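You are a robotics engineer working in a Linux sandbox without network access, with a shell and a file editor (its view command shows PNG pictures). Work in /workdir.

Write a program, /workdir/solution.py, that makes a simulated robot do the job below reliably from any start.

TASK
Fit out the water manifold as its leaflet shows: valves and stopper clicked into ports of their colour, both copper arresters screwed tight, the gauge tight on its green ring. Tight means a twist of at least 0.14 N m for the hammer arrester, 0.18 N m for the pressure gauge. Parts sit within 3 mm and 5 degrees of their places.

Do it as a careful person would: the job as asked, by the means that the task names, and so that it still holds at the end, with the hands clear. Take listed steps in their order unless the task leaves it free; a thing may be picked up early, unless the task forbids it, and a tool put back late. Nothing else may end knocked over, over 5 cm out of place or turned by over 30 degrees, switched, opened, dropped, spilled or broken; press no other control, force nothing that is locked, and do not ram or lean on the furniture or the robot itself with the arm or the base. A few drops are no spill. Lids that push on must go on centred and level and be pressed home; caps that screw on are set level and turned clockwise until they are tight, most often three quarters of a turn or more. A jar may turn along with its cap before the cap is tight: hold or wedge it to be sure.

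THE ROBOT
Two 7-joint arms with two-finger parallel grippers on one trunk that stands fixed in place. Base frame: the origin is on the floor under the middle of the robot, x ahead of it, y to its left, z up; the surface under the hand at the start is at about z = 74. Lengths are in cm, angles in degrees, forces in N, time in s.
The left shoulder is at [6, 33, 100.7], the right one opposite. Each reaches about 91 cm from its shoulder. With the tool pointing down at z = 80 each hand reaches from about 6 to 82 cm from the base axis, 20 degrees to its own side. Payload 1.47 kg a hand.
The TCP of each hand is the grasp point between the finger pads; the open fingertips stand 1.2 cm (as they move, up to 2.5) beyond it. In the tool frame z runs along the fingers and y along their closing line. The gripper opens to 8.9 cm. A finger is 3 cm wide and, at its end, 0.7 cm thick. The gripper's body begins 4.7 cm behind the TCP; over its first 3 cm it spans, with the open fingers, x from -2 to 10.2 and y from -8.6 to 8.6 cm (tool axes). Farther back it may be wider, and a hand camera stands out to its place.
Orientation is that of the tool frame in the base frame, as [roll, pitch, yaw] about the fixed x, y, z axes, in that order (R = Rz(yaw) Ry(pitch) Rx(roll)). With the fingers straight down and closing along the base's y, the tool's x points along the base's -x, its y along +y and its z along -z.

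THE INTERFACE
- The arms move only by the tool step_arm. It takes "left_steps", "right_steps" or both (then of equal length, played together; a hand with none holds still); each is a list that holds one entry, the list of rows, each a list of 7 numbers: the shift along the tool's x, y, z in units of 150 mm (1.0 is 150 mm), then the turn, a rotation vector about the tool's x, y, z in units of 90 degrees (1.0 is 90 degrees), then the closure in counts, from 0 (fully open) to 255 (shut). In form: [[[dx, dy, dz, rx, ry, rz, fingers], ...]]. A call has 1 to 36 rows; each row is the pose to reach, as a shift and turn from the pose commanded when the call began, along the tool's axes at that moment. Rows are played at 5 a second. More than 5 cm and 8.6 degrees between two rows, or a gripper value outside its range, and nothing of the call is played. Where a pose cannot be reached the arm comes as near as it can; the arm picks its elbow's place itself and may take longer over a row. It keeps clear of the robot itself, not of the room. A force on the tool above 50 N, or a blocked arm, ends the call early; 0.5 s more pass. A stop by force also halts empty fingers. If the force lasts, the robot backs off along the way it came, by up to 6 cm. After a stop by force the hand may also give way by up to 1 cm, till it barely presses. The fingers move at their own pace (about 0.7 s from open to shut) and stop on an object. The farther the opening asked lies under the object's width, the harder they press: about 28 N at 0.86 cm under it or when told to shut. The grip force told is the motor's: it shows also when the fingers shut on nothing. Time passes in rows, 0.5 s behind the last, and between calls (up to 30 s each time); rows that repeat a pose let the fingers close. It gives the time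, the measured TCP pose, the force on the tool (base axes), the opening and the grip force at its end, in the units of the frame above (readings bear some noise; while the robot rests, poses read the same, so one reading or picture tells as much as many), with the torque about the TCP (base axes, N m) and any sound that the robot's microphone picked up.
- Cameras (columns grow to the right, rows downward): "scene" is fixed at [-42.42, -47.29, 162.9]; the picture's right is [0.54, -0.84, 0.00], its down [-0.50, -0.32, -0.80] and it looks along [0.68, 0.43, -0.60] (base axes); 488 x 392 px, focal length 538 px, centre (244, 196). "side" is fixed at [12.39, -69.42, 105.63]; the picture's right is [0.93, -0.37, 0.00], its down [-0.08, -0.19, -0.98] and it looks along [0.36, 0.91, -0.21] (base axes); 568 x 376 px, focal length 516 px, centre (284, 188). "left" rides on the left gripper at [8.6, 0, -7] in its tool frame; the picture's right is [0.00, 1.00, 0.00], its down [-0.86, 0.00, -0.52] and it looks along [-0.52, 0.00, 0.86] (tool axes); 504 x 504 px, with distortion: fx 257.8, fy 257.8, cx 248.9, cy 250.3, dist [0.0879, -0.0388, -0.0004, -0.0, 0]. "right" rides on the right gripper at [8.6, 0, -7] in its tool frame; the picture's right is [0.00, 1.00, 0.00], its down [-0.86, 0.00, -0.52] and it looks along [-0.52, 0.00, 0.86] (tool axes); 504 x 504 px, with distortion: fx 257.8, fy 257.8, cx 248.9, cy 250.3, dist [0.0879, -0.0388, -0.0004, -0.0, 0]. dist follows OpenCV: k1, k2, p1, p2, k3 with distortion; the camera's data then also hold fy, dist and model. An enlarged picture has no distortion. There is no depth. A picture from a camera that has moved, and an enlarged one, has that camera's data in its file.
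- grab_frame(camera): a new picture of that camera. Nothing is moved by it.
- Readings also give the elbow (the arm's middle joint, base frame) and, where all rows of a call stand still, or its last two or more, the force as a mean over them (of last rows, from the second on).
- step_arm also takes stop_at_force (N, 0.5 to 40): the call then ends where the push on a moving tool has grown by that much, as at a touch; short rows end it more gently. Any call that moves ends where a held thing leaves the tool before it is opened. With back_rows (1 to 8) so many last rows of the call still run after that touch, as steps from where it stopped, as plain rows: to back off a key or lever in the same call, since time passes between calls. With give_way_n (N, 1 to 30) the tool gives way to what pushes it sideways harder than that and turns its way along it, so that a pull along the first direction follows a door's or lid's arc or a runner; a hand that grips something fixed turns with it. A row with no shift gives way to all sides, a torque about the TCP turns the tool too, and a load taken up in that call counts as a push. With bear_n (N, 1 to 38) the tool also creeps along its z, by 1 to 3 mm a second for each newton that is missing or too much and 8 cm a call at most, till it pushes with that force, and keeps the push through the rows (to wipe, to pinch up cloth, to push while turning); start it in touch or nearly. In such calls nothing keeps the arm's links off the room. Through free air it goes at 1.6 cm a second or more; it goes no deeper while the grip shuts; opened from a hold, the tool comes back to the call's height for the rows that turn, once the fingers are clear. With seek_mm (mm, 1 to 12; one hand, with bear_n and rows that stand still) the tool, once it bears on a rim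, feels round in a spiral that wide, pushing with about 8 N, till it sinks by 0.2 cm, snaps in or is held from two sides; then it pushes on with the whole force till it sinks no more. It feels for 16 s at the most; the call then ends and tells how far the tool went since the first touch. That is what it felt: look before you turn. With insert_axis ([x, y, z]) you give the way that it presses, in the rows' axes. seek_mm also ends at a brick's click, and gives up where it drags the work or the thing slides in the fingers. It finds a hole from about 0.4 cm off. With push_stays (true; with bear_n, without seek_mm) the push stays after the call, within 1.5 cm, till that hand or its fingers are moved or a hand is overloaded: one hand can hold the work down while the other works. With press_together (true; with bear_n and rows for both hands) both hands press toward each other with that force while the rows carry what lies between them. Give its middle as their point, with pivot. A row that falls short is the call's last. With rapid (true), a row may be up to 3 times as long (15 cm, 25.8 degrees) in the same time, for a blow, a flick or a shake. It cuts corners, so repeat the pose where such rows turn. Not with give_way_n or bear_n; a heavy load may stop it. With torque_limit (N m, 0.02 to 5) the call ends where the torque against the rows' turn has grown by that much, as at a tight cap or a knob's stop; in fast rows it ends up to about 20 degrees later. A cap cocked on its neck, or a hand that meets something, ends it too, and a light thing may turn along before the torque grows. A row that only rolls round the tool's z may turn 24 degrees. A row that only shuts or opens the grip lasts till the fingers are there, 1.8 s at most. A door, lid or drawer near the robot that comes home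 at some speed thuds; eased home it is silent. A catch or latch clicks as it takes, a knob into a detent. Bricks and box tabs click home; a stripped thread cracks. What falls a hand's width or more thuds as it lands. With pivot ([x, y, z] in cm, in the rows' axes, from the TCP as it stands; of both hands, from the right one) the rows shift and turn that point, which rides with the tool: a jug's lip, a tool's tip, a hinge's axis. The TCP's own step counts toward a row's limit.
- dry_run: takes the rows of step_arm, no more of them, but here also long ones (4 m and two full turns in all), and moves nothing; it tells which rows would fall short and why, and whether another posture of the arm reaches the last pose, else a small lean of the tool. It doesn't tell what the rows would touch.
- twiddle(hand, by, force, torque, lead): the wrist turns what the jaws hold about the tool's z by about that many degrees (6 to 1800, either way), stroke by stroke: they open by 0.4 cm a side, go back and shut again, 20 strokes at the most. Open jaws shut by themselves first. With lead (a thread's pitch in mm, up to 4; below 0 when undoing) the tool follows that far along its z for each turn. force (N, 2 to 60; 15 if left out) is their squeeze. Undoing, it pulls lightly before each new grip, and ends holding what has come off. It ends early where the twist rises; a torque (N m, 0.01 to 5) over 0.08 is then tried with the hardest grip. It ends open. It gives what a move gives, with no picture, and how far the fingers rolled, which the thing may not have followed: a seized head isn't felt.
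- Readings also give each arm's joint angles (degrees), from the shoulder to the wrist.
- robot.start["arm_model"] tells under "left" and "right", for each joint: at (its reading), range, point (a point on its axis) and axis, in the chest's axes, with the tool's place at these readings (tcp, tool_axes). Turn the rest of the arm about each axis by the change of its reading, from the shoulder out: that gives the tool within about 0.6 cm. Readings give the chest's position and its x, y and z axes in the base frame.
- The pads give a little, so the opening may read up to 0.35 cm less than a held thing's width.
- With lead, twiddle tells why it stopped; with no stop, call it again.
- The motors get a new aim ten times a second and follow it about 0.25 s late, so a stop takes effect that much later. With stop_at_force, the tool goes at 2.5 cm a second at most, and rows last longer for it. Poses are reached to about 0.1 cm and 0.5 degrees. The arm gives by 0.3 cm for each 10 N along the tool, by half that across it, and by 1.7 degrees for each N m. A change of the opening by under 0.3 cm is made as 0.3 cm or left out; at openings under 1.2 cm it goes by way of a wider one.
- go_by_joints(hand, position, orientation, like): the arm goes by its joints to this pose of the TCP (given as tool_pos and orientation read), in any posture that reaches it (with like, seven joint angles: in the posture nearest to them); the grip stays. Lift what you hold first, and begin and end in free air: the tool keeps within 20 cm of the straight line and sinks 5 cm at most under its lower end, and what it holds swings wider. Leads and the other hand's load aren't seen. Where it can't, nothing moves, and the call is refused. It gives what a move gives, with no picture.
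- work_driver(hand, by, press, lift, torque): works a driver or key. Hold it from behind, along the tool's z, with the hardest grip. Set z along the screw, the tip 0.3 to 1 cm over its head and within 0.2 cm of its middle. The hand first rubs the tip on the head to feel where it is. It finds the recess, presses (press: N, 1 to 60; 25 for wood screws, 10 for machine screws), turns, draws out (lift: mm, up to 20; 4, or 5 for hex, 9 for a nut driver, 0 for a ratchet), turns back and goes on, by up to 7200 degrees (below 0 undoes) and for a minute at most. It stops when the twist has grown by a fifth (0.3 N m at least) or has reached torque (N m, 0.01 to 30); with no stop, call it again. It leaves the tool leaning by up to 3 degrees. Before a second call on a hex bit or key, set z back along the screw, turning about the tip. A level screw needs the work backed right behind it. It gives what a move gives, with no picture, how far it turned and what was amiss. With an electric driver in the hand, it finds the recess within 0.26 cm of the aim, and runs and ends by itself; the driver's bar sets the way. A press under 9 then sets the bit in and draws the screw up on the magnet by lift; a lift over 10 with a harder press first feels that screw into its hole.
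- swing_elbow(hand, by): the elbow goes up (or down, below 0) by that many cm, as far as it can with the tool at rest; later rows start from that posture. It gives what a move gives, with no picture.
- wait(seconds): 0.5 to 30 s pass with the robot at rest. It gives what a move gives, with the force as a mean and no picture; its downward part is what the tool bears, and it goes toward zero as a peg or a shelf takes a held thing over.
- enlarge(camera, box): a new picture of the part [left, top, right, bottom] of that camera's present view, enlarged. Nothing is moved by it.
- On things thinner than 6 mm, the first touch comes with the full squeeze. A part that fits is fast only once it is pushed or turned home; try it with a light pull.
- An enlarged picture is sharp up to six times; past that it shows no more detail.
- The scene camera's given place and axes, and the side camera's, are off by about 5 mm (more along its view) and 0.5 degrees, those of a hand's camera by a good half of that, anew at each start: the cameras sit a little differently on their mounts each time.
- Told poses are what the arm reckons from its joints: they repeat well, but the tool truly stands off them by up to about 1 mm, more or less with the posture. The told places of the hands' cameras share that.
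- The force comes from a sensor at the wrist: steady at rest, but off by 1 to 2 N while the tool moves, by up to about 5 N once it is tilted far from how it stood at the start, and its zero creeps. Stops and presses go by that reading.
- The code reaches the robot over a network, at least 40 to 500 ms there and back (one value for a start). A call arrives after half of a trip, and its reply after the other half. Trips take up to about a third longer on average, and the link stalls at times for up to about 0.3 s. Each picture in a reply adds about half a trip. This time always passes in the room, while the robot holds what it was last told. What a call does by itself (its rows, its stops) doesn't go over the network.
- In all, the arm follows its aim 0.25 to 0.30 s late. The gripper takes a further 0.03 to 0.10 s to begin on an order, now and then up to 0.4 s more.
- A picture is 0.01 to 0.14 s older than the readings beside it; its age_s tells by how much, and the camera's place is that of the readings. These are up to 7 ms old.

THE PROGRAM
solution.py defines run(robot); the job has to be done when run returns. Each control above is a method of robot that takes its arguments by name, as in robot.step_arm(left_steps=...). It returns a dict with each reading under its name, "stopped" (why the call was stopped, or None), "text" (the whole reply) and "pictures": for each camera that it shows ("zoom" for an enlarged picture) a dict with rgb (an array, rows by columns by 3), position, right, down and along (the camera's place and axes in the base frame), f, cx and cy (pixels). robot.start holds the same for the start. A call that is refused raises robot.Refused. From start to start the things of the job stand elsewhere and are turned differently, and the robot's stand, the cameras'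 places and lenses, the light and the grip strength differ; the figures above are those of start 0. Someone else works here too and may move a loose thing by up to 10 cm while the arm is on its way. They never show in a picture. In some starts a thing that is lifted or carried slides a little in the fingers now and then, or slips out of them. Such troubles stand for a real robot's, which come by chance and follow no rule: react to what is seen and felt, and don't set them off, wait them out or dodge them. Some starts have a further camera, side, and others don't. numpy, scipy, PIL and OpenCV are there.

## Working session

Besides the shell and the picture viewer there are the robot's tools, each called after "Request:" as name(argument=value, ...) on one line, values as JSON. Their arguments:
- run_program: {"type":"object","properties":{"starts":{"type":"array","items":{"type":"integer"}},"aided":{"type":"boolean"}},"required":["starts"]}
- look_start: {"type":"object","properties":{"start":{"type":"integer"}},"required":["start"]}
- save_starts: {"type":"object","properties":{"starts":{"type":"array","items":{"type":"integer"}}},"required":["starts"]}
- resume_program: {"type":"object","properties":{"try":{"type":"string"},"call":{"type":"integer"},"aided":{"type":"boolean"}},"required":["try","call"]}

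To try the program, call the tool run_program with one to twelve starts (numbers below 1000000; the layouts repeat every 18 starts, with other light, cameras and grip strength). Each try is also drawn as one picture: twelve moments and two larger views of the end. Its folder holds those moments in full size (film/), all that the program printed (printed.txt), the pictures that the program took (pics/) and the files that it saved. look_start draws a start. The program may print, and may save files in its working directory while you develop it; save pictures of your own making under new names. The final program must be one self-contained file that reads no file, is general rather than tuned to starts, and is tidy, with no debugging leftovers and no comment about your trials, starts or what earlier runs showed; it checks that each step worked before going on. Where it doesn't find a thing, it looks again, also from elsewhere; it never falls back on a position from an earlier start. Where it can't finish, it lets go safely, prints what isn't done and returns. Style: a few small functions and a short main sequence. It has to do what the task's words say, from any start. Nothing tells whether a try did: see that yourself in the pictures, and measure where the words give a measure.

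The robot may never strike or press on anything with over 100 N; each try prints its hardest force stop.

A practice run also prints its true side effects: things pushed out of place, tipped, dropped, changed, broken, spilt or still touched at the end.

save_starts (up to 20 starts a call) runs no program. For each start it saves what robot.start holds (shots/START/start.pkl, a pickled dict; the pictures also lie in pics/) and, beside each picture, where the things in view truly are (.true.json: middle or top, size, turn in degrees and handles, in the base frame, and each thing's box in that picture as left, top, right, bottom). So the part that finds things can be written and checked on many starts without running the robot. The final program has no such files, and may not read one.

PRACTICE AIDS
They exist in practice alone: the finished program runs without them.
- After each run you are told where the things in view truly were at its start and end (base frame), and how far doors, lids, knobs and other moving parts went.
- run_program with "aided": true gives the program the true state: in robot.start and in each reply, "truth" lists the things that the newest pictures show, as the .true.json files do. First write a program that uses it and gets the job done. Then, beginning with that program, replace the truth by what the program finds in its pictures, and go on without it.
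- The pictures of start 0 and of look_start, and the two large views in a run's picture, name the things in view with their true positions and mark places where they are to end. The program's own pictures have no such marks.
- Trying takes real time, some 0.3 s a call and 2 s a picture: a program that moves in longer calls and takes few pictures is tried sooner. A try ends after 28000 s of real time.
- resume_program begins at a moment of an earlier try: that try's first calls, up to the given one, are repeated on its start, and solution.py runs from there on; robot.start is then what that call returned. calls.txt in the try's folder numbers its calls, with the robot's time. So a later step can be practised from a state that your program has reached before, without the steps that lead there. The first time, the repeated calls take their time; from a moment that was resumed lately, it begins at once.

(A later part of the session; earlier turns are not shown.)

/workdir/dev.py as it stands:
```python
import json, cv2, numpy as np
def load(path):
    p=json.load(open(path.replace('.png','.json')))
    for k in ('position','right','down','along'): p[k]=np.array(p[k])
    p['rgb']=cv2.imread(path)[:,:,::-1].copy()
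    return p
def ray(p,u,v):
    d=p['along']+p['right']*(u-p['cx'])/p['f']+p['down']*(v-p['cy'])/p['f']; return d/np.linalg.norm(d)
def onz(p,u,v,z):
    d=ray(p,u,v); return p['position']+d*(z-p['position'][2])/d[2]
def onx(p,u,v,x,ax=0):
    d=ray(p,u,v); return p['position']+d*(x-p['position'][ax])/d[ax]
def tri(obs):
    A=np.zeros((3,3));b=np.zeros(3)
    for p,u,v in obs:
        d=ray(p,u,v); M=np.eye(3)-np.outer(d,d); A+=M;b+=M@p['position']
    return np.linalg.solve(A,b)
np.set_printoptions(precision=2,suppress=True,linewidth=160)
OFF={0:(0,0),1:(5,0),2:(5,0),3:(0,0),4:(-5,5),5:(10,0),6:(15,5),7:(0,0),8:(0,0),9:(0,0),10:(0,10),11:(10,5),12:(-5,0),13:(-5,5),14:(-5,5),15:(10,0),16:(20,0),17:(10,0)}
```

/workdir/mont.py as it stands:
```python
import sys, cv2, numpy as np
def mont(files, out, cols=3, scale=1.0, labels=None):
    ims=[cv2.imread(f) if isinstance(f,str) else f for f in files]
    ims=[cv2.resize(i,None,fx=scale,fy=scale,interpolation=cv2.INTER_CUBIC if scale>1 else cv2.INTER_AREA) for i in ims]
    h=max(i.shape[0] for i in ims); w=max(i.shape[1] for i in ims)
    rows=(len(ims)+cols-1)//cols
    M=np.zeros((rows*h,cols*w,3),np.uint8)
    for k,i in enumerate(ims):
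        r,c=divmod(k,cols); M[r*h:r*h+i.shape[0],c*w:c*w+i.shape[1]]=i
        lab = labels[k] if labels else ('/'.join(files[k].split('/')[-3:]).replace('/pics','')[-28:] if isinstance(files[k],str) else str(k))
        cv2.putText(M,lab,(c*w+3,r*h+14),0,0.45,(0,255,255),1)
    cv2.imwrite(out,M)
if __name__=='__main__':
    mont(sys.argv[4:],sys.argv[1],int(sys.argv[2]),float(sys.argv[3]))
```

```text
truly, at the end (base frame, cm): sealing ring middle [52.5, -11.8, 74.4], turned 159.0 degrees; valve cartridge middle [30.9, 13.5, 75.4], turned 47.0 degrees; valve cartridge middle [34.2, 5.1, 75.3], turned 126.0 degrees; valve cartridge middle [48.3, -0.9, 76.2], turned 0.0 degrees; blanking stopper middle [29.5, 21.9, 75.2], turned -142.0 degrees; valve cartridge middle [49.5, 37.9, 75.3], turned 143.0 degrees; valve cartridge middle [48.1, 25.5, 76.2], turned -134.0 degrees; valve cartridge middle [39.9, 42.8, 75.4], turned 1.0 degrees; valve cartridge middle [42.0, -2.5, 75.4], turned 82.0 degrees; hammer arrester middle [28.7, -1.3, 75.2], turned 90.0 degrees; hammer arrester middle [35.4, -9.1, 75.3], turned -91.0 degrees; pressure gauge middle [44.3, -18.5, 76.2], turned 34.0 degrees
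truly, parts that move: green mailer left inner wall turns from 90 (shut) to 0 (open) degrees: 0 at the start, 0 to 0 on the way, 0 at the end; green mailer left wall top turns from 90 (shut) to 0 (open) degrees: 0 at the start, 0 to 0 on the way, 0 at the end; green mailer left outer wall turns from 90 (shut) to 0 (open) degrees: -0 at the start, -0 to -0 on the way, -0 at the end; green mailer left front ear turns from 90 (shut) to 0 (open) degrees: -0 at the start, -0 to -0 on the way, -0 at the end; green mailer left back ear turns from 90 (shut) to 0 (open) degrees: 0 at the start, 0 to 0 on the way, 0 at the end; green mailer left lid wing turns from 90 (shut) to 0 (open) degrees: 0 at the start, 0 to 0 on the way, 0 at the end
85.5 [ 26. -33. 118.] [0, -47, 0, 118, 0, 108, 0] dq 0.2 dp 0.08 
go left 89.0 [ 46.   8. 103.] [32, -1, 0, 108, 0, 73, -28] dq 3.1 dp 0.1 
go left 92.3 [ 54.  15. 103.] [21, 7, 0, 99, 0, 74, 51] dq 3.0 dp 0.07 
go left 95.0 [ 46.   9. 102.] [27, -12, 0, 124, 10, 55, 142] dq 2.7 dp 0.05 
go left 100.7 [ 50.   6. 102.] [37, 2, 0, 107, -15, 65, -107] dq 2.9 dp 0.05 
go left 103.0 [ 61.  12. 103.] [21, 23, 0, 77, 0, 80, -39] dq 2.2 dp 0.03 
go left 105.9 [45. 16. 94.] [24, -7, 0, 129, 0, 59, -96] dq 3.1 dp 0.06 
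go left 107.4 [32. 25. 92.] [5, -33, 0, 154, 15, 67, -121] dq 0.5 dp 0.04 
go left 110.0 [43. 29. 88.] [-16, -1, 0, 140, 48, 66, -136] dq 4.7 dp 1.67 stopped (left hand): the arm was blocked; the commanded pose is now the measured one
FAIL ('tile', -20, 6) stopped (left hand): the arm was blocked; the commanded pose is now the measured one
go left 112.2 [50. 27. 91.] [-5, 1, 0, 128, 36, 59, -116] dq 2.4 dp 0.05 
go left 113.9 [58. 15. 94.] [19, 17, 0, 99, 0, 64, -101] dq 2.6 dp 0.02 
go left 116.5 [59. 21. 95.] [15, 28, 0, 81, -4, 85, -14] dq 0.8 dp 0.01 
go left 119.6 [39. 37. 94.] [-7, -25, 0, 145, 0, 60, -67] dq 0.8 dp 0.01 
go left 121.2 [24. 39. 92.] [-37, -62, 0, 169, 15, 76, -101] dq 1.1 dp 0.06 
go left 124.7 [43. 35. 92.] [-10, -19, 0, 145, 19, 50, -81] dq 0.9 dp 0.05 
go left 126.5 [55. 38. 94.] [-6, 6, 0, 114, 0, 60, -36] dq 6.7 dp 0.07 
go left 129.9 [35. 40. 94.] [-14, -34, 0, 151, 0, 63, -14] dq 0.9 dp 0.03 
go left 132.3 [24. 39. 92.] [-3, -78, 0, 175, -13, 74, 59] dq 0.5 dp 0.05 
go left 135.2 [43. 38. 91.] [-7, -29, 0, 164, -34, 20, 53] dq 1.0 dp 0.04 
go left 137.1 [55. 40. 94.] [-8, 6, 0, 113, 0, 61, 22] dq 1.2 dp 0.06 
go left 139.9 [31. 18. 91.] [31, -33, 0, 156, 0, 57, 1] dq 0.5 dp 0.08 
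go left 141.2 [26. 10. 92.] [51, -17, 0, 141, -3, 71, -8] dq 1.8 dp 0.03 
go left 143.8 [29. 26. 91.] [16, -45, 0, 163, 0, 62, -14] dq 0.3 dp 0.01 
go left 145.8 [23. 27. 91.] [20, -65, 0, 171, 0, 74, -70] dq 0.9 dp 0.05 
go left 148.3 [37. 37. 89.] [-13, -33, 0, 163, 16, 39, -55] dq 0.3 dp 0.02 
go left 150.2 [48. 38. 91.] [-7, -4, 0, 132, 0, 53, -7] dq 0.3 dp 0.09 
go left 152.2 [43. 32. 92.] [2, -15, 0, 141, 0, 54, 2] dq 0.3 dp 0.03 
go left 153.5 [41. 22. 92.] [17, -17, 0, 143, 0, 54, -13] dq 0.8 dp 0.05 
go left 155.9 [35. 36. 91.] [-7, -32, 0, 156, 0, 57, -7] dq 0.5 dp 0.03 
go left 158.3 [29. 37. 89.] [1, -56, 0, 174, -16, 56, 69] dq 1.1 dp 0.03 
go left 160.6 [ 26.  33. 118.] [0, -47, 0, 119, 0, 108, 0] dq 0.2 dp 0.04 
cpu 3.666922901 63

start 21: the program ran to its end; ended at 191 s after 154 calls; force stops 0; side effects: none; picture: runs/016_start21/film.png
truly, at the start (base frame, cm): sealing ring middle [40.6, -14.2, 74.4], turned -36.0 degrees; valve cartridge middle [42.1, 37.7, 75.4], turned -159.0 degrees; valve cartridge middle [34.1, 37.0, 75.3], turned 158.0 degrees; valve cartridge middle [42.9, -0.1, 76.2], turned 72.0 degrees; blanking stopper middle [39.2, -11.2, 75.1], turned 61.0 degrees; valve cartridge middle [48.9, 31.6, 75.3], turned -106.0 degrees; valve cartridge middle [25.7, 22.7, 75.4], turned -100.0 degrees; valve cartridge middle [25.6, 0.4, 75.4], turned -105.0 degrees; valve cartridge middle [40.5, 22.8, 75.4], turned -104.0 degrees; hammer arrester middle [41.1, -23.1, 75.3], turned -163.0 degrees; hammer arrester middle [51.2, -11.9, 75.3], turned -95.0 degrees; pressure gauge middle [32.5, -14.0, 76.2], turned 178.0 degrees; valve block middle [33.3, 18.5, 75.0], turned -90.0 degrees; green mailer left inner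 wall middle [40.0, -34.1, 74.1], turned to 0.0 degrees (shut 90.0, open 0.0); key tin middle [55.0, -34.0, 74.8], turned -87.0 degrees; green mailer left wall top middle [40.0, -37.5, 74.1], turned to 0.0 degrees (shut 90.0, open 0.0)
truly, at the end (base frame, cm): sealing ring middle [40.6, -14.2, 74.4], turned -36.0 degrees; valve cartridge middle [42.1, 37.7, 75.4], turned -159.0 degrees; valve cartridge middle [34.1, 37.0, 75.3], turned 158.0 degrees; valve cartridge middle [42.9, -0.1, 76.2], turned 72.0 degrees; blanking stopper middle [39.2, -11.2, 75.1], turned 61.0 degrees; valve cartridge middle [48.9, 31.6, 75.3], turned -106.0 degrees; valve cartridge middle [25.7, 22.7, 75.4], turned -100.0 degrees; valve cartridge middle [25.6, 0.4, 75.4], turned -105.0 degrees; valve cartridge middle [40.5, 22.8, 75.4], turned -104.0 degrees; hammer arrester middle [41.1, -23.1, 75.3], turned -163.0 degrees; hammer arrester middle [51.2, -11.9, 75.3], turned -95.0 degrees; pressure gauge middle [32.5, -14.0, 76.2], turned 178.0 degrees
truly, parts that move: green mailer left inner wall turns from 90 (shut) to 0 (open) degrees: 0 at the start, 0 to 0 on the way, 0 at the end; green mailer left wall top turns from 90 (shut) to 0 (open) degrees: 0 at the start, 0 to 0 on the way, 0 at the end; green mailer left outer wall turns from 90 (shut) to 0 (open) degrees: -0 at the start, -0 to -0 on the way, -0 at the end; green mailer left front ear turns from 90 (shut) to 0 (open) degrees: -0 at the start, -0 to -0 on the way, -0 at the end; green mailer left lid wing turns from 90 (shut) to 0 (open) degrees: 0 at the start, 0 to 0 on the way, 0 at the end; green mailer left back ear turns from 90 (shut) to 0 (open) degrees: 0 at the start, 0 to 0 on the way, 0 at the end
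 0, 118, 0, 108, 0] dq 0.1 dp 0.06 
go left 104.4 [ 41.   8. 103.] [36, -8, 0, 116, 0, 72, -25] dq 2.0 dp 0.09 
go left 107.2 [ 49.  15. 103.] [23, -2, 0, 109, 0, 73, 53] dq 0.3 dp 0.03 
go left 110.2 [ 41.   9. 102.] [30, -21, 0, 132, 9, 56, 146] dq 2.5 dp 0.04 
go left 116.8 [ 62.   4. 101.] [23, 49, 0, 37, 12, 103, -125] dq 3.3 dp 0.02 
go left 119.8 [ 61.  10. 102.] [27, 42, 0, 47, -8, 104, -35] dq 1.7 dp 0.06 
go left 123.8 [43. 21. 93.] [10, -9, 0, 134, 16, 61, -118] dq 1.7 dp 0.03 
go left 125.6 [32. 11. 95.] [40, -24, 0, 144, 0, 60, -140] dq 0.2 dp 0.06 
go left 128.3 [24. 29. 88.] [-34, -40, 0, 171, 37, 80, -141] dq 1.0 dp 0.05 
go left 132.0 [45. 27. 91.] [-6, -8, 0, 138, 36, 59, -117] dq 0.8 dp 0.09 
go left 134.1 [53. 14. 95.] [21, 8, 0, 110, 0, 61, -99] dq 2.9 dp 0.06 
go left 136.9 [61. 23. 88.] [-5, 43, 0, 74, 35, 92, -134] dq 1.5 dp 0.08 
go left 141.3 [42. 35. 93.] [-10, -11, 0, 135, 13, 66, -136] dq 2.5 dp 0.06 
go left 143.5 [27. 41. 95.] [-21, -53, 0, 161, 0, 72, -141] dq 2.7 dp 0.03 
go left 146.7 [46. 37. 95.] [-5, -12, 0, 133, 0, 59, -125] dq 0.2 dp 0.03 
go left 148.7 [56. 38. 95.] [-5, 8, 0, 111, 0, 61, -96] dq 0.3 dp 0.06 
go left 152.1 [28. 41. 95.] [-21, -50, 0, 160, 0, 70, -51] dq 1.1 dp 0.05 
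go left 154.3 [24. 43. 95.] [-12, -65, 0, 167, -15, 75, -98] dq 0.5 dp 0.03 
go left 157.7 [42. 40. 95.] [-12, -19, 0, 140, 0, 59, -42] dq 0.5 dp 0.04 
go left 159.8 [54. 40. 95.] [-10, 15, 0, 99, 5, 80, 18] dq 18.3 dp 3.5 stopped (left hand): the arm was blocked; the commanded pose is now the measured one
FAIL ('tile', -2, 35) stopped (left hand): the arm was blocked; the commanded pose is now the measured one
go left 162.6 [42. 33. 91.] [-1, -17, 0, 144, 0, 53, 29] dq 0.6 dp 0.06 
go left 164.7 [32. 36. 89.] [3, -44, 0, 169, -17, 50, 74] dq 1.2 dp 0.03 
go left 167.3 [30. 35. 91.] [-4, -45, 0, 163, 0, 62, 86] dq 1.0 dp 0.05 
go left 169.1 [37. 28. 89.] [18, -27, 0, 157, -20, 48, 91] dq 1.9 dp 0.06 
go left 171.4 [39. 30. 89.] [13, -24, 0, 155, -20, 46, 87] dq 0.8 dp 0.04 
go left 173.9 [47. 22. 89.] [19, -8, 0, 143, -19, 37, 63] dq 1.5 dp 0.03 
go left 178.1 [32. 18. 91.] [30, -30, 0, 154, 0, 56, 120] dq 1.1 dp 0.06 
go left 180.2 [22. 12. 88.] [63, -11, 0, 144, -13, 75, 160] dq 2.3 dp 0.01 
go left 183.5 [37. 12. 88.] [46, 4, 0, 127, -22, 72, 147] dq 5.1 dp 0.1 
go left 186.1 [50. 21. 89.] [20, 11, 0, 115, -11, 66, 145] dq 0.2 dp 0.07 
go left 191.0 [ 26.  33. 118.] [0, -47, 0, 118, 0, 108, 0] dq 0.2 dp 0.05 
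cpu 3.7202784230000003 63

start 22: the program ran to its end; ended at 198 s after 149 calls; force stops 1, the hardest at 50 N; side effects: none; picture: runs/016_start22/film.png
truly, at the start (base frame, cm): sealing ring middle [32.2, 0.7, 74.4], turned -67.0 degrees; valve cartridge middle [37.7, 8.1, 76.2], turned -102.0 degrees; valve cartridge middle [36.0, 15.5, 75.3], turned -180.0 degrees; valve cartridge middle [43.0, -8.9, 75.3], turned 111.0 degrees; blanking stopper middle [35.5, 34.7, 75.2], turned -168.0 degrees; valve cartridge middle [29.6, 7.0, 75.3], turned -1.0 degrees; valve cartridge middle [34.8, 44.5, 75.4], turned 109.0 degrees; valve cartridge middle [43.3, 39.0, 75.4], turned 177.0 degrees; valve cartridge middle [38.5, 20.6, 77.1], turned 64.0 degrees; hammer arrester middle [20.0, 21.6, 75.3], turned -177.0 degrees; hammer arrester middle [20.3, 11.7, 75.3], turned -178.0 degrees; pressure gauge middle [25.4, -8.8, 76.2], turned 63.0 degrees; valve block middle [28.3, 23.5, 75.0], turned -90.0 degrees; leaflet middle [71.8, 11.0, 87.3], turned -97.0 degrees
truly, at the end (base frame, cm): sealing ring middle [32.2, 0.7, 74.4], turned -67.0 degrees; valve cartridge middle [37.7, 8.1, 76.2], turned -102.0 degrees; valve cartridge middle [36.0, 15.5, 75.3], turned -180.0 degrees; valve cartridge middle [43.0, -8.9, 75.3], turned 111.0 degrees; blanking stopper middle [35.5, 34.7, 75.2], turned -168.0 degrees; valve cartridge middle [29.6, 7.0, 75.3], turned -1.0 degrees; valve cartridge middle [34.8, 44.5, 75.4], turned 109.0 degrees; valve cartridge middle [43.3, 39.0, 75.4], turned 177.0 degrees; valve cartridge middle [38.5, 20.6, 77.1], turned 64.0 degrees; hammer arrester middle [20.0, 21.6, 75.3], turned -177.0 degrees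; hammer arrester middle [20.3, 11.7, 75.3], turned -178.0 degrees; pressure gauge middle [25.4, -8.8, 76.2], turned 63.0 degrees; green mailer left front ear middle [26.0, -36.9, 74.1], turned to -0.0 degrees (shut 90.0, open 0.0); valve block middle [28.3, 23.5, 75.0], turned -90.0 degrees; green mailer left wall top middle [35.0, -32.5, 74.1], turned to 0.0 degrees (shut 90.0, open 0.0); green mailer left outer wall middle [35.0, -36.0, 74.1], turned to -0.0 degrees (shut 90.0, open 0.0)
truly, parts that move: green mailer left inner wall turns from 90 (shut) to 0 (open) degrees: 0 at the start, 0 to 0 on the way, 0 at the end; green mailer left wall top turns from 90 (shut) to 0 (open) degrees: 0 at the start, 0 to 0 on the way, 0 at the end; green mailer left outer wall turns from 90 (shut) to 0 (open) degrees: -0 at the start, -0 to -0 on the way, -0 at the end; green mailer left back ear turns from 90 (shut) to 0 (open) degrees: 0 at the start, 0 to 0 on the way, 0 at the end; green mailer left lid wing turns from 90 (shut) to 0 (open) degrees: 0 at the start, 0 to 0 on the way, 0 at the end; green mailer left front ear turns from 90 (shut) to 0 (open) degrees: -0 at the start, -0 to -0 on the way, -0 at the end
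13. 103.] [34, -22, 0, 129, 0, 73, -26] dq 0.9 dp 0.06 
go left 110.1 [ 44.  19. 103.] [20, -15, 0, 122, 0, 72, 50] dq 2.2 dp 0.03 
go left 113.5 [ 36.  14. 102.] [27, -35, 0, 143, 9, 60, 143] dq 2.7 dp 0.02 
go left 120.5 [ 61.  13. 101.] [16, 33, 0, 64, 11, 94, -134] dq 2.3 dp 0.03 
go left 122.8 [56. 30. 96.] [-6, 44, 0, 59, 19, 118, -154] dq 0.3 dp 0.03 
go left 127.1 [38. 23. 91.] [6, -3, 0, 129, 18, 79, -151] dq 3.4 dp 0.05 
go left 129.5 [27. 16. 95.] [38, -40, 0, 155, 0, 65, -142] dq 1.0 dp 0.04 
go left 133.0 [25. 35. 88.] [-56, -47, 0, 175, 41, 78, -134] dq 2.6 dp 0.02 
go left 137.4 [40. 32. 91.] [-16, -16, 0, 145, 33, 64, -124] dq 0.8 dp 0.1 
go left 139.8 [53. 21. 95.] [15, 3, 0, 117, 0, 60, -105] dq 6.9 dp 0.06 
go left 142.8 [41. 19. 95.] [28, -23, 0, 145, -17, 50, -112] dq 0.4 dp 0.1 
go left 147.0 [30. 38. 95.] [-11, -46, 0, 158, 0, 68, -131] dq 2.1 dp 0.03 
go left 149.9 [19. 47. 93.] [-61, -75, 0, 174, 14, 74, -64] dq 1.0 dp 0.03 
go left 153.2 [32. 41. 91.] [-34, -53, 0, 173, 35, 52, -84] dq 1.9 dp 0.04 
go left 155.6 [45. 43. 95.] [-14, -11, 0, 133, 0, 59, -44] dq 0.5 dp 0.06 
go left 158.9 [25. 45. 95.] [-33, -53, 0, 161, 0, 72, -33] dq 20.3 dp 9.56 stopped (left hand): the force on the tool passed its limit at 50 N (the readings are from after the stop); the commanded pose is now the measured one
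FAIL ('tile', -20, 35) stopped (left hand): the force on the tool passed its limit at 50 N (the readings are from after the stop); the commanded pose is now the measured one
go left 161.7 [36. 45. 95.] [-22, -26, 0, 146, 0, 61, -52] dq 0.9 dp 0.03 
go left 164.5 [49. 44. 95.] [-17, 8, 0, 109, 4, 78, 12] dq 1.4 dp 0.0 
go left 168.3 [35. 30. 91.] [5, -31, 0, 155, 0, 56, 35] dq 0.6 dp 0.01 
go left 170.3 [28. 34. 91.] [-2, -54, 0, 167, 0, 66, 58] dq 1.0 dp 0.02 
go left 173.4 [28. 40. 91.] [-16, -48, 0, 165, 0, 64, 74] dq 0.4 dp 0.06 
go left 175.4 [38. 35. 89.] [3, -29, 0, 159, -19, 44, 77] dq 1.3 dp 0.05 
go left 178.5 [34. 37. 89.] [0, -41, 0, 167, -18, 48, 71] dq 1.2 dp 0.05 
go left 181.5 [41. 29. 89.] [10, -24, 0, 157, -16, 36, 52] dq 0.5 dp 0.04 
go left 184.7 [38. 16. 93.] [27, -17, 0, 141, 0, 56, 57] dq 1.3 dp 0.04 
go left 187.5 [33. 24. 93.] [8, -30, 0, 150, 15, 66, 61] dq 0.7 dp 0.06 
go left 190.6 [25. 19. 92.] [23, -46, 0, 163, 16, 65, 76] dq 1.1 dp 0.04 
go left 193.3 [21. 10. 89.] [67, -26, 0, 154, -14, 62, 135] dq 2.2 dp 0.08 
go left 197.6 [ 26.  33. 118.] [0, -47, 0, 119, 0, 108, 0] dq 0.3 dp 0.07 
cpu 3.5489619469999996 60

start 23: the program ran to its end; ended at 149 s after 155 calls; force stops 0; side effects: none; picture: runs/016_start23/film.png
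truly, at the start (base frame, cm): sealing ring middle [37.0, 36.0, 74.4], turned -93.0 degrees; valve cartridge middle [50.5, 25.8, 76.0], turned -111.0 degrees; valve cartridge middle [50.5, 20.5, 75.3], turned 97.0 degrees; valve cartridge middle [53.8, 3.9, 77.1], turned 94.0 degrees; blanking stopper middle [36.5, 4.2, 75.2], turned -171.0 degrees; valve cartridge middle [43.2, 39.8, 75.3], turned 116.0 degrees; valve cartridge middle [40.6, 21.3, 76.9], turned -132.0 degrees; valve cartridge middle [53.0, -17.0, 75.4], turned 116.0 degrees; valve cartridge middle [51.5, 33.2, 75.3], turned -141.0 degrees; hammer arrester middle [55.3, 40.2, 75.3], turned 15.0 degrees; hammer arrester middle [49.0, -6.4, 75.3], turned -24.0 degrees; pressure gauge middle [42.9, -2.4, 76.2], turned -89.0 degrees; valve block middle [43.3, 18.5, 75.0], turned -90.0 degrees
truly, at the end (base frame, cm): sealing ring middle [37.0, 36.0, 74.4], turned -93.0 degrees; valve cartridge middle [50.5, 25.8, 76.0], turned -111.0 degrees; valve cartridge middle [50.5, 20.5, 75.3], turned 97.0 degrees; valve cartridge middle [53.8, 3.9, 77.1], turned 94.0 degrees; blanking stopper middle [36.5, 4.2, 75.2], turned -171.0 degrees; valve cartridge middle [43.2, 39.8, 75.3], turned 116.0 degrees; valve cartridge middle [40.6, 21.3, 76.9], turned -132.0 degrees; valve cartridge middle [53.0, -17.0, 75.4], turned 116.0 degrees; valve cartridge middle [51.5, 33.2, 75.3], turned -141.0 degrees; hammer arrester middle [55.3, 40.2, 75.3], turned 15.0 degrees; hammer arrester middle [49.0, -6.4, 75.3], turned -24.0 degrees; pressure gauge middle [42.9, -2.4, 76.2], turned -89.0 degrees
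truly, parts that move: green mailer left inner wall turns from 90 (shut) to 0 (open) degrees: 0 at the start, 0 to 0 on the way, 0 at the end; green mailer left wall top turns from 90 (shut) to 0 (open) degrees: 0 at the start, 0 to 0 on the way, 0 at the end; green mailer left outer wall turns from 90 (shut) to 0 (open) degrees: -0 at the start, -0 to -0 on the way, -0 at the end; green mailer left front ear turns from 90 (shut) to 0 (open) degrees: -0 at the start, -0 to -0 on the way, -0 at the end
54.  16. 103.] [20, 5, 0, 101, 0, 74, 50] dq 3.0 dp 0.09 
go left 78.0 [ 51.   8. 103.] [29, 8, 0, 97, 0, 75, -31] dq 2.9 dp 0.03 
go left 80.5 [ 52.  15. 102.] [27, -2, 0, 113, -14, 62, -117] dq 4.0 dp 0.04 
go left 82.8 [ 67.  17. 103.] [15, 35, 0, 58, 0, 87, -45] dq 1.1 dp 0.02 
go left 87.1 [ 57.  16. 102.] [15, 4, 0, 106, 12, 60, 129] dq 3.1 dp 0.05 
go left 89.0 [48. 11. 95.] [27, 2, 0, 118, 0, 60, 117] dq 3.3 dp 0.06 
go left 90.4 [32.  9. 93.] [48, -10, 0, 134, -11, 68, 143] dq 1.8 dp 0.04 
go left 91.9 [40.  1. 88.] [61, 23, 0, 107, -38, 80, 138] dq 0.7 dp 0.08 
go left 94.0 [50.  8. 91.] [42, 14, 0, 111, -33, 65, 118] dq 0.5 dp 0.04 
go left 95.6 [63. 14. 95.] [18, 27, 0, 85, 0, 69, 108] dq 0.6 dp 0.09 
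go left 98.1 [61.  9. 95.] [22, 42, 0, 59, 5, 93, 21] dq 1.4 dp 0.05 
go left 101.4 [48. 29. 95.] [5, -7, 0, 128, 0, 59, 95] dq 3.0 dp 0.08 
go left 102.8 [32. 27. 93.] [23, -34, 0, 154, -15, 66, 120] dq 1.2 dp 0.08 
go left 105.3 [50. 26. 91.] [21, -3, 0, 134, -39, 51, 107] dq 3.7 dp 0.04 
go left 107.1 [63. 32. 95.] [1, 21, 0, 94, 0, 66, 91] dq 2.9 dp 0.04 
go left 109.5 [50. 38. 93.] [0, -3, 0, 129, -18, 56, 100] dq 1.9 dp 0.04 
go left 110.9 [37. 37. 95.] [-8, -31, 0, 149, 0, 62, 112] dq 1.0 dp 0.01 
go left 113.2 [50. 38. 93.] [0, -1, 0, 127, -18, 56, 100] dq 1.3 dp 0.05 
go left 114.8 [63. 35. 93.] [3, 17, 0, 105, -17, 52, 72] dq 0.9 dp 0.04 
go left 117.2 [43. 31. 90.] [3, -13, 0, 142, 0, 51, 93] dq 0.5 dp 0.03 
go left 118.8 [30. 30. 88.] [20, -39, 0, 165, -16, 60, 119] dq 0.3 dp 0.06 
go left 121.7 [40. 20. 90.] [28, -16, 0, 146, -19, 51, 101] dq 1.1 dp 0.1 
go left 124.0 [53. 22. 92.] [13, 5, 0, 120, 0, 56, 73] dq 0.7 dp 0.06 
go left 126.6 [50. 20. 91.] [17, 2, 0, 125, 0, 54, 77] dq 2.6 dp 0.02 
go left 128.0 [45. 10. 89.] [36, -1, 0, 134, -20, 43, 80] dq 11.9 dp 0.07 
go left 130.8 [44. 28. 89.] [14, -14, 0, 146, -21, 45, 89] dq 2.3 dp 0.09 
go left 132.1 [37. 35. 91.] [-4, -28, 0, 153, 0, 55, 86] dq 0.7 dp 0.11 
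go left 135.8 [44. 19. 93.] [20, -9, 0, 134, 0, 55, 110] dq 1.0 dp 0.09 
go left 138.0 [35. 11. 91.] [45, -18, 0, 148, -19, 48, 87] dq 2.0 dp 0.05 
go left 140.2 [52. 21. 89.] [20, 5, 0, 126, -20, 49, 93] dq 8.4 dp 0.08 
go left 142.3 [45. 28. 91.] [7, -10, 0, 138, 0, 53, 97] dq 0.5 dp 0.07 
go left 144.3 [49. 35. 91.] [-3, -4, 0, 131, 0, 53, 87] dq 4.9 dp 0.01 
go left 146.4 [58. 31. 89.] [7, 12, 0, 118, -19, 46, 80] dq 0.5 dp 0.14 
go left 148.8 [ 26.  33. 118.] [0, -47, 0, 118, 0, 108, 0] dq 0.4 dp 0.15 
cpu 3.706073403 64

start 24: the program ran to its end; ended at 162 s after 155 calls; force stops 0; side effects: none; picture: runs/016_start24/film.png
truly, at the start (base frame, cm): sealing ring middle [44.1, -2.7, 74.4], turned 33.0 degrees; valve cartridge middle [63.9, 38.8, 75.4], turned 69.0 degrees; valve cartridge middle [41.3, 25.4, 75.3], turned 171.0 degrees; valve cartridge middle [64.3, -4.4, 75.3], turned -85.0 degrees; blanking stopper middle [41.3, -4.6, 75.1], turned -140.0 degrees; valve cartridge middle [55.5, 44.0, 75.3], turned -94.0 degrees; valve cartridge middle [42.3, 10.5, 75.4], turned -69.0 degrees; valve cartridge middle [48.6, 41.6, 75.4], turned -49.0 degrees; valve cartridge middle [55.7, 11.7, 75.3], turned -174.0 degrees; hammer arrester middle [51.0, 5.2, 75.3], turned -94.0 degrees; hammer arrester middle [56.2, 18.4, 75.3], turned 1.0 degrees; pressure gauge middle [62.2, -9.5, 76.2], turned 96.0 degrees; green mailer left inner wall middle [55.0, -29.1, 74.1], turned to 0.0 degrees (shut 90.0, open 0.0); green mailer left wall top middle [55.0, -32.5, 74.1], turned to 0.0 degrees (shut 90.0, open 0.0); green mailer left front ear middle [46.0, -36.9, 74.1], turned to -0.0 degrees (shut 90.0, open 0.0); green mailer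 left outer wall middle [55.0, -36.0, 74.1], turned to -0.0 degrees (shut 90.0, open 0.0)
truly, at the end (base frame, cm): sealing ring middle [44.1, -2.7, 74.4], turned 33.0 degrees; valve cartridge middle [63.9, 38.8, 75.4], turned 69.0 degrees; valve cartridge middle [41.3, 25.4, 75.3], turned 171.0 degrees; valve cartridge middle [64.3, -4.4, 75.3], turned -85.0 degrees; blanking stopper middle [41.3, -4.6, 75.1], turned -140.0 degrees; valve cartridge middle [55.5, 44.0, 75.3], turned -94.0 degrees; valve cartridge middle [42.3, 10.5, 75.4], turned -69.0 degrees; valve cartridge middle [48.6, 41.6, 75.4], turned -49.0 degrees; valve cartridge middle [55.7, 11.7, 75.3], turned -174.0 degrees; hammer arrester middle [51.0, 5.2, 75.3], turned -94.0 degrees; hammer arrester middle [56.2, 18.4, 75.3], turned 1.0 degrees; pressure gauge middle [62.2, -9.5, 76.2], turned 96.0 degrees
truly, parts that move: green mailer left inner wall turns from 90 (shut) to 0 (open) degrees: 0 at the start, 0 to 0 on the way, 0 at the end; green mailer left wall top turns from 90 (shut) to 0 (open) degrees: 0 at the start, 0 to 0 on the way, 0 at the end; green mailer left front ear turns from 90 (shut) to 0 (open) degrees: -0 at the start, -0 to -0 on the way, -0 at the end; green mailer left outer wall turns from 90 (shut) to 0 (open) degrees: -0 at the start, -0 to -0 on the way, -0 at the end; green mailer left back ear turns from 90 (shut) to 0 (open) degrees: 0 at the start, 0 to 0 on the way, 0 at the end
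103, 0, 59, -81] dq 3.4 dp 0.07 
go right 76.1 [ 58. -12.  92.] [22, 21, 0, 98, 0, 62, -68] dq 0.9 dp 0.2 
go right 78.1 [ 63. -22.  90.] [8, 18, 0, 108, 17, 46, -63] dq 0.9 dp 0.04 
go right 80.3 [ 26. -33. 118.] [0, -47, 0, 118, 0, 108, 0] dq 0.2 dp 0.03 
go left 83.5 [ 41.   8. 103.] [35, -9, 0, 116, 0, 72, -25] dq 0.9 dp 0.06 
go left 86.0 [ 49.  14. 103.] [23, -2, 0, 110, 0, 73, 53] dq 0.9 dp 0.09 
go left 89.5 [ 41.   9. 102.] [30, -21, 0, 132, 9, 55, 146] dq 2.2 dp 0.04 
go left 95.8 [ 62.   4. 101.] [23, 49, 0, 37, 12, 103, -126] dq 0.5 dp 0.08 
go left 98.5 [ 61.  10. 102.] [27, 41, 0, 48, -8, 104, -35] dq 1.9 dp 0.06 
go left 102.1 [43. 21. 92.] [10, -9, 0, 134, 16, 61, -118] dq 1.5 dp 0.02 
go left 103.6 [32. 11. 94.] [39, -24, 0, 144, 0, 60, -141] dq 0.5 dp 0.04 
go left 106.0 [24. 29. 88.] [-34, -40, 0, 171, 36, 80, -141] dq 0.9 dp 0.05 
go left 109.2 [45. 27. 91.] [-6, -8, 0, 139, 36, 59, -117] dq 1.5 dp 0.06 
go left 111.0 [53. 15. 94.] [21, 8, 0, 111, 0, 61, -99] dq 1.8 dp 0.04 
go left 113.5 [61. 24. 88.] [-5, 43, 0, 74, 35, 92, -134] dq 1.4 dp 0.08 
go left 116.5 [42. 35. 92.] [-10, -11, 0, 135, 12, 66, -136] dq 1.7 dp 0.06 
go left 119.0 [27. 41. 94.] [-21, -53, 0, 161, 0, 72, -141] dq 3.3 dp 0.07 
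go left 122.4 [42. 38. 94.] [-8, -20, 0, 141, 0, 59, -98] dq 0.2 dp 0.03 
go left 123.9 [53. 41. 94.] [-10, 3, 0, 117, 0, 60, -70] dq 1.3 dp 0.05 
go left 127.5 [30. 40. 94.] [-17, -46, 0, 158, 0, 68, -17] dq 0.6 dp 0.05 
go left 130.7 [23. 38. 92.] [4, -71, 0, 172, -15, 81, 96] dq 0.7 dp 0.07 
go left 134.0 [37. 39. 92.] [-4, -35, 0, 158, -16, 50, 66] dq 0.8 dp 0.07 
go left 135.7 [53. 35. 92.] [3, -1, 0, 128, -18, 48, 75] dq 1.3 dp 0.03 
go left 137.6 [53. 33. 89.] [5, 2, 0, 130, -20, 43, 79] dq 2.1 dp 0.05 
go left 139.4 [63. 31. 91.] [2, 22, 0, 98, 0, 60, 32] dq 0.9 dp 0.03 
go left 142.9 [40. 17. 91.] [25, -14, 0, 141, 0, 53, 55] dq 1.5 dp 0.08 
go left 144.3 [33. 24. 91.] [18, -34, 0, 157, 0, 57, 78] dq 2.2 dp 0.05 
go left 147.3 [45. 38. 89.] [-3, -14, 0, 147, -20, 40, 72] dq 2.4 dp 0.01 
go left 149.6 [59. 35. 89.] [3, 11, 0, 118, -19, 45, 75] dq 0.5 dp 0.06 
go left 152.6 [52. 32. 89.] [6, 0, 0, 133, -20, 43, 80] dq 1.9 dp 0.04 
go left 153.9 [42. 37. 91.] [-6, -16, 0, 143, 0, 53, 84] dq 0.3 dp 0.05 
go left 157.0 [52. 18. 91.] [18, 6, 0, 120, 0, 55, 78] dq 0.2 dp 0.1 
go left 159.1 [54.  9. 89.] [31, 14, 0, 116, -19, 45, 73] dq 0.9 dp 0.04 
go left 161.6 [ 26.  33. 118.] [0, -47, 0, 118, 0, 108, 0] dq 0.2 dp 0.02 
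cpu 3.716735605 64

start 25: the program ran to its end; ended at 165 s after 152 calls; force stops 1, the hardest at 50 N; side effects: none; picture: runs/016_start25/film.png
truly, at the start (base frame, cm): sealing ring middle [37.1, -5.3, 74.4], turned 17.0 degrees; valve cartridge middle [48.8, 39.1, 75.4], turned -141.0 degrees; valve cartridge middle [36.7, 36.9, 75.3], turned 140.0 degrees; valve cartridge middle [41.2, 8.7, 75.4], turned 127.0 degrees; blanking stopper middle [34.3, -13.9, 75.2], turned -21.0 degrees; valve cartridge middle [26.5, 17.6, 75.4], turned 55.0 degrees; valve cartridge middle [34.8, 3.5, 75.4], turned 95.0 degrees; valve cartridge middle [28.6, 2.6, 75.4], turned -147.0 degrees; valve cartridge middle [40.1, 26.5, 75.4], turned -93.0 degrees; hammer arrester middle [45.7, -17.2, 75.3], turned 72.0 degrees; hammer arrester middle [28.9, -14.6, 75.3], turned 1.0 degrees; pressure gauge middle [29.8, -6.0, 76.2], turned 115.0 degrees; valve block middle [33.3, 18.5, 75.0], turned -90.0 degrees; green mailer left inner wall middle [40.0, -34.1, 74.1], turned to 0.0 degrees (shut 90.0, open 0.0); green mailer left wall top middle [40.0, -37.5, 74.1], turned to 0.0 degrees (shut 90.0, open 0.0); leaflet middle [76.2, 1.1, 87.3], turned -98.0 degrees
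truly, at the end (base frame, cm): sealing ring middle [37.1, -5.3, 74.4], turned 17.0 degrees; valve cartridge middle [48.8, 39.1, 75.4], turned -141.0 degrees; valve cartridge middle [36.7, 36.9, 75.3], turned 140.0 degrees; valve cartridge middle [41.2, 8.7, 75.4], turned 127.0 degrees; blanking stopper middle [34.3, -13.9, 75.2], turned -21.0 degrees; valve cartridge middle [26.5, 17.6, 75.4], turned 55.0 degrees; valve cartridge middle [34.8, 3.5, 75.4], turned 95.0 degrees; valve cartridge middle [28.6, 2.6, 75.4], turned -147.0 degrees; valve cartridge middle [40.1, 26.5, 75.4], turned -93.0 degrees; hammer arrester middle [45.7, -17.2, 75.3], turned 72.0 degrees; hammer arrester middle [28.9, -14.6, 75.3], turned 1.0 degrees; pressure gauge middle [29.8, -6.0, 76.2], turned 115.0 degrees
truly, parts that move: green mailer left inner wall turns from 90 (shut) to 0 (open) degrees: 0 at the start, 0 to 0 on the way, 0 at the end; green mailer left wall top turns from 90 (shut) to 0 (open) degrees: 0 at the start, 0 to 0 on the way, 0 at the end; green mailer left outer wall turns from 90 (shut) to 0 (open) degrees: -0 at the start, -0 to -0 on the way, -0 at the end; green mailer left front ear turns from 90 (shut) to 0 (open) degrees: -0 at the start, -0 to -0 on the way, -0 at the end; green mailer left back ear turns from 90 (shut) to 0 (open) degrees: 0 at the start, 0 to 0 on the way, 0 at the end; green mailer left lid wing turns from 90 (shut) to 0 (open) degrees: 0 at the start, 0 to 0 on the way, 0 at the end
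  90.] [25, -6, 0, 136, 19, 53, -107] dq 0.3 dp 0.03 
go right 93.4 [ 26. -33. 118.] [0, -47, 0, 118, 0, 108, 0] dq 0.3 dp 0.04 
go left 96.1 [ 41.   8. 103.] [35, -9, 0, 116, 0, 72, -25] dq 2.0 dp 0.04 
go left 98.6 [ 49.  15. 103.] [23, -2, 0, 109, 0, 73, 53] dq 0.2 dp 0.04 
go left 101.3 [ 41.   9. 102.] [30, -21, 0, 132, 9, 56, 146] dq 3.2 dp 0.05 
go left 107.6 [ 62.   4. 101.] [23, 49, 0, 37, 12, 103, -125] dq 2.8 dp 0.08 
go left 110.3 [ 61.  10. 102.] [27, 42, 0, 47, -8, 104, -35] dq 2.0 dp 0.01 
go left 113.9 [43. 21. 93.] [10, -9, 0, 134, 16, 61, -118] dq 1.6 dp 0.04 
go left 115.6 [32. 11. 95.] [40, -24, 0, 144, 0, 60, -140] dq 0.5 dp 0.05 
go left 118.1 [24. 29. 88.] [-34, -40, 0, 171, 37, 80, -141] dq 1.0 dp 0.05 
go left 121.5 [45. 27. 91.] [-6, -8, 0, 138, 36, 59, -117] dq 0.7 dp 0.04 
go left 123.1 [53. 14. 95.] [21, 8, 0, 110, 0, 61, -99] dq 1.8 dp 0.09 
go left 125.6 [62. 23. 88.] [-5, 43, 0, 74, 35, 92, -134] dq 1.6 dp 0.07 
go left 128.6 [42. 35. 93.] [-10, -11, 0, 135, 13, 66, -136] dq 2.2 dp 0.04 
go left 130.6 [27. 41. 95.] [-21, -53, 0, 161, 0, 72, -141] dq 3.2 dp 0.06 
go left 134.0 [42. 38. 95.] [-8, -20, 0, 141, 0, 59, -98] dq 0.5 dp 0.06 
go left 136.2 [53. 41. 95.] [-10, 3, 0, 117, 0, 60, -70] dq 1.5 dp 0.06 
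go left 138.8 [30. 40. 95.] [-17, -46, 0, 158, 0, 68, -17] dq 24.9 dp 10.06 stopped (left hand): the force on the tool passed its limit at 50 N (the readings are from after the stop); the commanded pose is now the measured one
FAIL ('tile', -20, 35) stopped (left hand): the force on the tool passed its limit at 50 N (the readings are from after the stop); the commanded pose is now the measured one
go left 140.6 [42. 40. 95.] [-12, -19, 0, 140, 0, 59, -42] dq 1.7 dp 0.08 
go left 142.8 [54. 40. 95.] [-10, 15, 0, 100, 5, 80, 18] dq 0.4 dp 0.04 
go left 146.0 [49. 35. 91.] [-2, -4, 0, 131, 0, 53, 28] dq 3.1 dp 0.06 
go left 147.7 [37. 40. 89.] [-10, -36, 0, 166, -9, 36, 27] dq 0.9 dp 0.05 
go left 150.1 [37. 33. 91.] [1, -29, 0, 153, 0, 55, 31] dq 0.6 dp 0.06 
go left 151.4 [29. 36. 91.] [-7, -50, 0, 165, 0, 64, 53] dq 0.8 dp 0.08 
go left 154.4 [30. 10. 91.] [44, -24, 0, 150, 0, 54, 104] dq 2.4 dp 0.08 
go left 156.3 [18. 11. 88.] [78, -17, 0, 150, -21, 71, 149] dq 2.6 dp 0.04 
go left 159.5 [34. 17. 88.] [47, -13, 0, 148, -34, 59, 128] dq 2.2 dp 0.07 
go left 161.2 [50. 25. 89.] [16, 8, 0, 118, -12, 65, 142] dq 0.6 dp 0.07 
go left 165.1 [ 26.  33. 118.] [0, -47, 0, 118, 0, 108, 0] dq 0.1 dp 0.09 
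cpu 3.6682251490000004 62

start 26: the program ran to its end; ended at 160 s after 152 calls; force stops 1, the hardest at 50 N; side effects: none; picture: runs/016_start26/film.png
truly, at the start (base frame, cm): sealing ring middle [45.8, -13.7, 74.4], turned 149.0 degrees; valve cartridge middle [31.1, 33.7, 75.4], turned 174.0 degrees; valve cartridge middle [24.8, 13.1, 75.3], turned 171.0 degrees; valve cartridge middle [35.5, -21.0, 75.3], turned -129.0 degrees; blanking stopper middle [42.0, 39.3, 75.2], turned 30.0 degrees; valve cartridge middle [26.7, 2.5, 75.4], turned 63.0 degrees; valve cartridge middle [40.7, 7.6, 75.3], turned 180.0 degrees; valve cartridge middle [25.8, 21.9, 75.4], turned 67.0 degrees; valve cartridge middle [40.4, -1.0, 75.3], turned -131.0 degrees; hammer arrester middle [51.2, 32.0, 75.3], turned 91.0 degrees; hammer arrester middle [31.1, -3.2, 75.3], turned 115.0 degrees; pressure gauge middle [41.0, -5.3, 76.2], turned -55.0 degrees; valve block middle [33.3, 18.5, 75.0], turned -90.0 degrees; green mailer left inner wall middle [40.0, -34.1, 74.1], turned to 0.0 degrees (shut 90.0, open 0.0); key tin middle [55.0, -34.0, 74.8], turned -87.0 degrees; green mailer left wall top middle [40.0, -37.5, 74.1], turned to 0.0 degrees (shut 90.0, open 0.0)
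truly, at the end (base frame, cm): sealing ring middle [45.8, -13.7, 74.4], turned 149.0 degrees; valve cartridge middle [31.1, 33.7, 75.4], turned 174.0 degrees; valve cartridge middle [24.8, 13.1, 75.3], turned 171.0 degrees; valve cartridge middle [35.5, -21.0, 75.3], turned -129.0 degrees; blanking stopper middle [42.0, 39.3, 75.2], turned 30.0 degrees; valve cartridge middle [26.7, 2.5, 75.4], turned 63.0 degrees; valve cartridge middle [40.7, 7.6, 75.3], turned 180.0 degrees; valve cartridge middle [25.8, 21.9, 75.4], turned 67.0 degrees; valve cartridge middle [40.4, -1.0, 75.3], turned -131.0 degrees; hammer arrester middle [51.2, 32.0, 75.3], turned 91.0 degrees; hammer arrester middle [31.1, -3.2, 75.3], turned 115.0 degrees; pressure gauge middle [41.0, -5.3, 76.2], turned -55.0 degrees
truly, parts that move: green mailer left inner wall turns from 90 (shut) to 0 (open) degrees: 0 at the start, 0 to 0 on the way, 0 at the end; green mailer left wall top turns from 90 (shut) to 0 (open) degrees: 0 at the start, 0 to 0 on the way, 0 at the end; green mailer left outer wall turns from 90 (shut) to 0 (open) degrees: -0 at the start, -0 to -0 on the way, -0 at the end; green mailer left front ear turns from 90 (shut) to 0 (open) degrees: -0 at the start, -0 to -0 on the way, -0 at the end; green mailer left lid wing turns from 90 (shut) to 0 (open) degrees: 0 at the start, 0 to 0 on the way, 0 at the end; green mailer left back ear turns from 90 (shut) to 0 (open) degrees: 0 at the start, 0 to 0 on the way, 0 at the end
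41.   8. 103.] [36, -9, 0, 116, 0, 72, -24] dq 1.0 dp 0.07 
go left 86.0 [ 49.  14. 103.] [23, -2, 0, 109, 0, 73, 53] dq 1.0 dp 0.06 
go left 88.8 [ 41.   9. 102.] [30, -21, 0, 132, 9, 56, 146] dq 2.7 dp 0.08 
go left 95.0 [ 62.   4. 101.] [23, 49, 0, 37, 12, 102, -126] dq 4.4 dp 0.02 
go left 97.7 [ 61.  10. 102.] [27, 42, 0, 47, -8, 104, -34] dq 1.4 dp 0.04 
go left 101.3 [43. 21. 93.] [10, -9, 0, 134, 16, 61, -118] dq 1.7 dp 0.04 
go left 102.9 [32. 11. 95.] [39, -24, 0, 144, 0, 60, -141] dq 0.4 dp 0.06 
go left 105.3 [24. 29. 88.] [-34, -40, 0, 171, 36, 80, -141] dq 1.0 dp 0.02 
go left 108.7 [45. 27. 91.] [-6, -8, 0, 139, 36, 59, -117] dq 1.6 dp 0.03 
go left 110.7 [53. 15. 95.] [21, 8, 0, 111, 0, 61, -99] dq 2.2 dp 0.08 
go left 112.4 [61. 23. 88.] [-5, 43, 0, 75, 35, 92, -134] dq 1.4 dp 0.1 
go left 115.5 [42. 35. 93.] [-10, -11, 0, 135, 13, 66, -136] dq 1.5 dp 0.06 
go left 118.1 [27. 41. 95.] [-21, -53, 0, 161, 0, 72, -141] dq 3.1 dp 0.07 
go left 121.6 [42. 38. 95.] [-8, -20, 0, 141, 0, 59, -98] dq 0.5 dp 0.03 
go left 123.1 [53. 41. 95.] [-10, 3, 0, 117, 0, 60, -70] dq 1.7 dp 0.04 
go left 125.7 [30. 40. 95.] [-17, -46, 0, 158, 0, 68, -17] dq 24.8 dp 10.1 stopped (left hand): the force on the tool passed its limit at 50 N (the readings are from after the stop); the commanded pose is now the measured one
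FAIL ('tile', -20, 35) stopped (left hand): the force on the tool passed its limit at 50 N (the readings are from after the stop); the commanded pose is now the measured one
go left 127.6 [42. 40. 95.] [-12, -19, 0, 140, 0, 59, -42] dq 0.9 dp 0.04 
go left 129.7 [54. 39. 95.] [-10, 15, 0, 99, 5, 80, 18] dq 1.2 dp 0.05 
go left 133.5 [34. 26. 91.] [13, -33, 0, 156, 0, 57, 73] dq 0.6 dp 0.07 
go left 135.1 [25. 29. 91.] [13, -62, 0, 170, 0, 72, 103] dq 0.4 dp 0.05 
go left 138.0 [28.  6. 91.] [51, -19, 0, 146, 0, 53, 111] dq 1.5 dp 0.02 
go left 139.7 [16.  6. 88.] [82, -8, 0, 142, -19, 72, 152] dq 4.4 dp 0.03 
go left 143.5 [38. 29. 88.] [24, -11, 0, 146, -31, 62, 133] dq 0.7 dp 0.05 
go left 145.0 [52. 37. 89.] [0, 9, 0, 119, -15, 61, 128] dq 0.7 dp 0.03 
go left 148.3 [36. 20. 89.] [29, -12, 0, 142, -9, 64, 153] dq 0.2 dp 0.07 
go left 149.9 [22. 12. 88.] [64, -9, 0, 142, -13, 75, 160] dq 1.9 dp 0.03 
go left 154.1 [48. 22. 88.] [28, 10, 0, 122, -29, 66, 134] dq 0.7 dp 0.16 
go left 156.6 [59. 31. 91.] [2, 15, 0, 107, 0, 58, 122] dq 2.5 dp 0.01 
go left 159.9 [ 26.  33. 118.] [0, -47, 0, 119, 0, 108, 0] dq 0.3 dp 0.05 
cpu 3.7035994689999994 62
```

```bash
cd /workdir; cat > t3.py <<'EOF'
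import pickle,glob,cv2,numpy as np
from mont import mont
import dev
ims=[]
for s in (1,7,12,13):
    im=cv2.imread(f'shots/{s}/pics/000_scene.png'); ims.append(cv2.resize(im,None,fx=1.6,fy=1.6))
cv2.imwrite('tmp/m.png',np.vstack([np.hstack(ims[:2]),np.hstack(ims[2:])]))
EOF
python3 t3.py; grep -h -B1 stopped runs/016_start*/printed.txt | grep -v FAIL | cut -c1-130 | sort | uniq | head -30
```

```text
--
go left 107.4 [32. 25. 92.] [5, -33, 0, 154, 15, 67, -121] dq 0.5 dp 0.04 
go left 110.0 [43. 29. 88.] [-16, -1, 0, 140, 48, 66, -136] dq 4.7 dp 1.67 stopped (left hand): the arm was blocked; the commanded
go left 123.1 [53. 41. 95.] [-10, 3, 0, 117, 0, 60, -70] dq 1.7 dp 0.04 
go left 125.7 [30. 40. 95.] [-17, -46, 0, 158, 0, 68, -17] dq 24.8 dp 10.1 stopped (left hand): the force on the tool passed its l
go left 129.3 [32. 26. 93.] [5, -34, 0, 154, 15, 67, -121] dq 0.5 dp 0.02 
go left 131.6 [43. 29. 88.] [-16, -1, 0, 140, 48, 66, -136] dq 4.1 dp 0.71 stopped (left hand): the arm was blocked; the commanded
go left 133.8 [50. 27. 91.] [-5, 1, 0, 129, 35, 59, -116] dq 18.9 dp 7.39 stopped (left hand): the arm was blocked; the commanded 
go left 135.9 [47. 35. 93.] [-9, -2, 0, 125, 13, 67, -135] dq 32.0 dp 6.76 stopped (left hand): the arm was blocked; the commanded
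go left 136.2 [53. 41. 95.] [-10, 3, 0, 117, 0, 60, -70] dq 1.5 dp 0.06 
go left 138.8 [30. 40. 95.] [-17, -46, 0, 158, 0, 68, -17] dq 24.9 dp 10.06 stopped (left hand): the force on the tool passed its 
go left 155.6 [45. 43. 95.] [-14, -11, 0, 133, 0, 59, -44] dq 0.5 dp 0.06 
go left 157.7 [42. 40. 95.] [-12, -19, 0, 140, 0, 59, -42] dq 0.5 dp 0.04 
go left 158.9 [25. 45. 95.] [-33, -53, 0, 161, 0, 72, -33] dq 20.3 dp 9.56 stopped (left hand): the force on the tool passed its l
go left 159.8 [54. 40. 95.] [-10, 15, 0, 99, 5, 80, 18] dq 18.3 dp 3.5 stopped (left hand): the arm was blocked; the commanded pos
go left 171.7 [53. 41. 95.] [-10, 3, 0, 117, 0, 60, -70] dq 2.9 dp 0.1 
go left 175.6 [30. 40. 95.] [-17, -46, 0, 158, 0, 68, -17] dq 24.4 dp 10.23 stopped (left hand): the force on the tool passed its 
```

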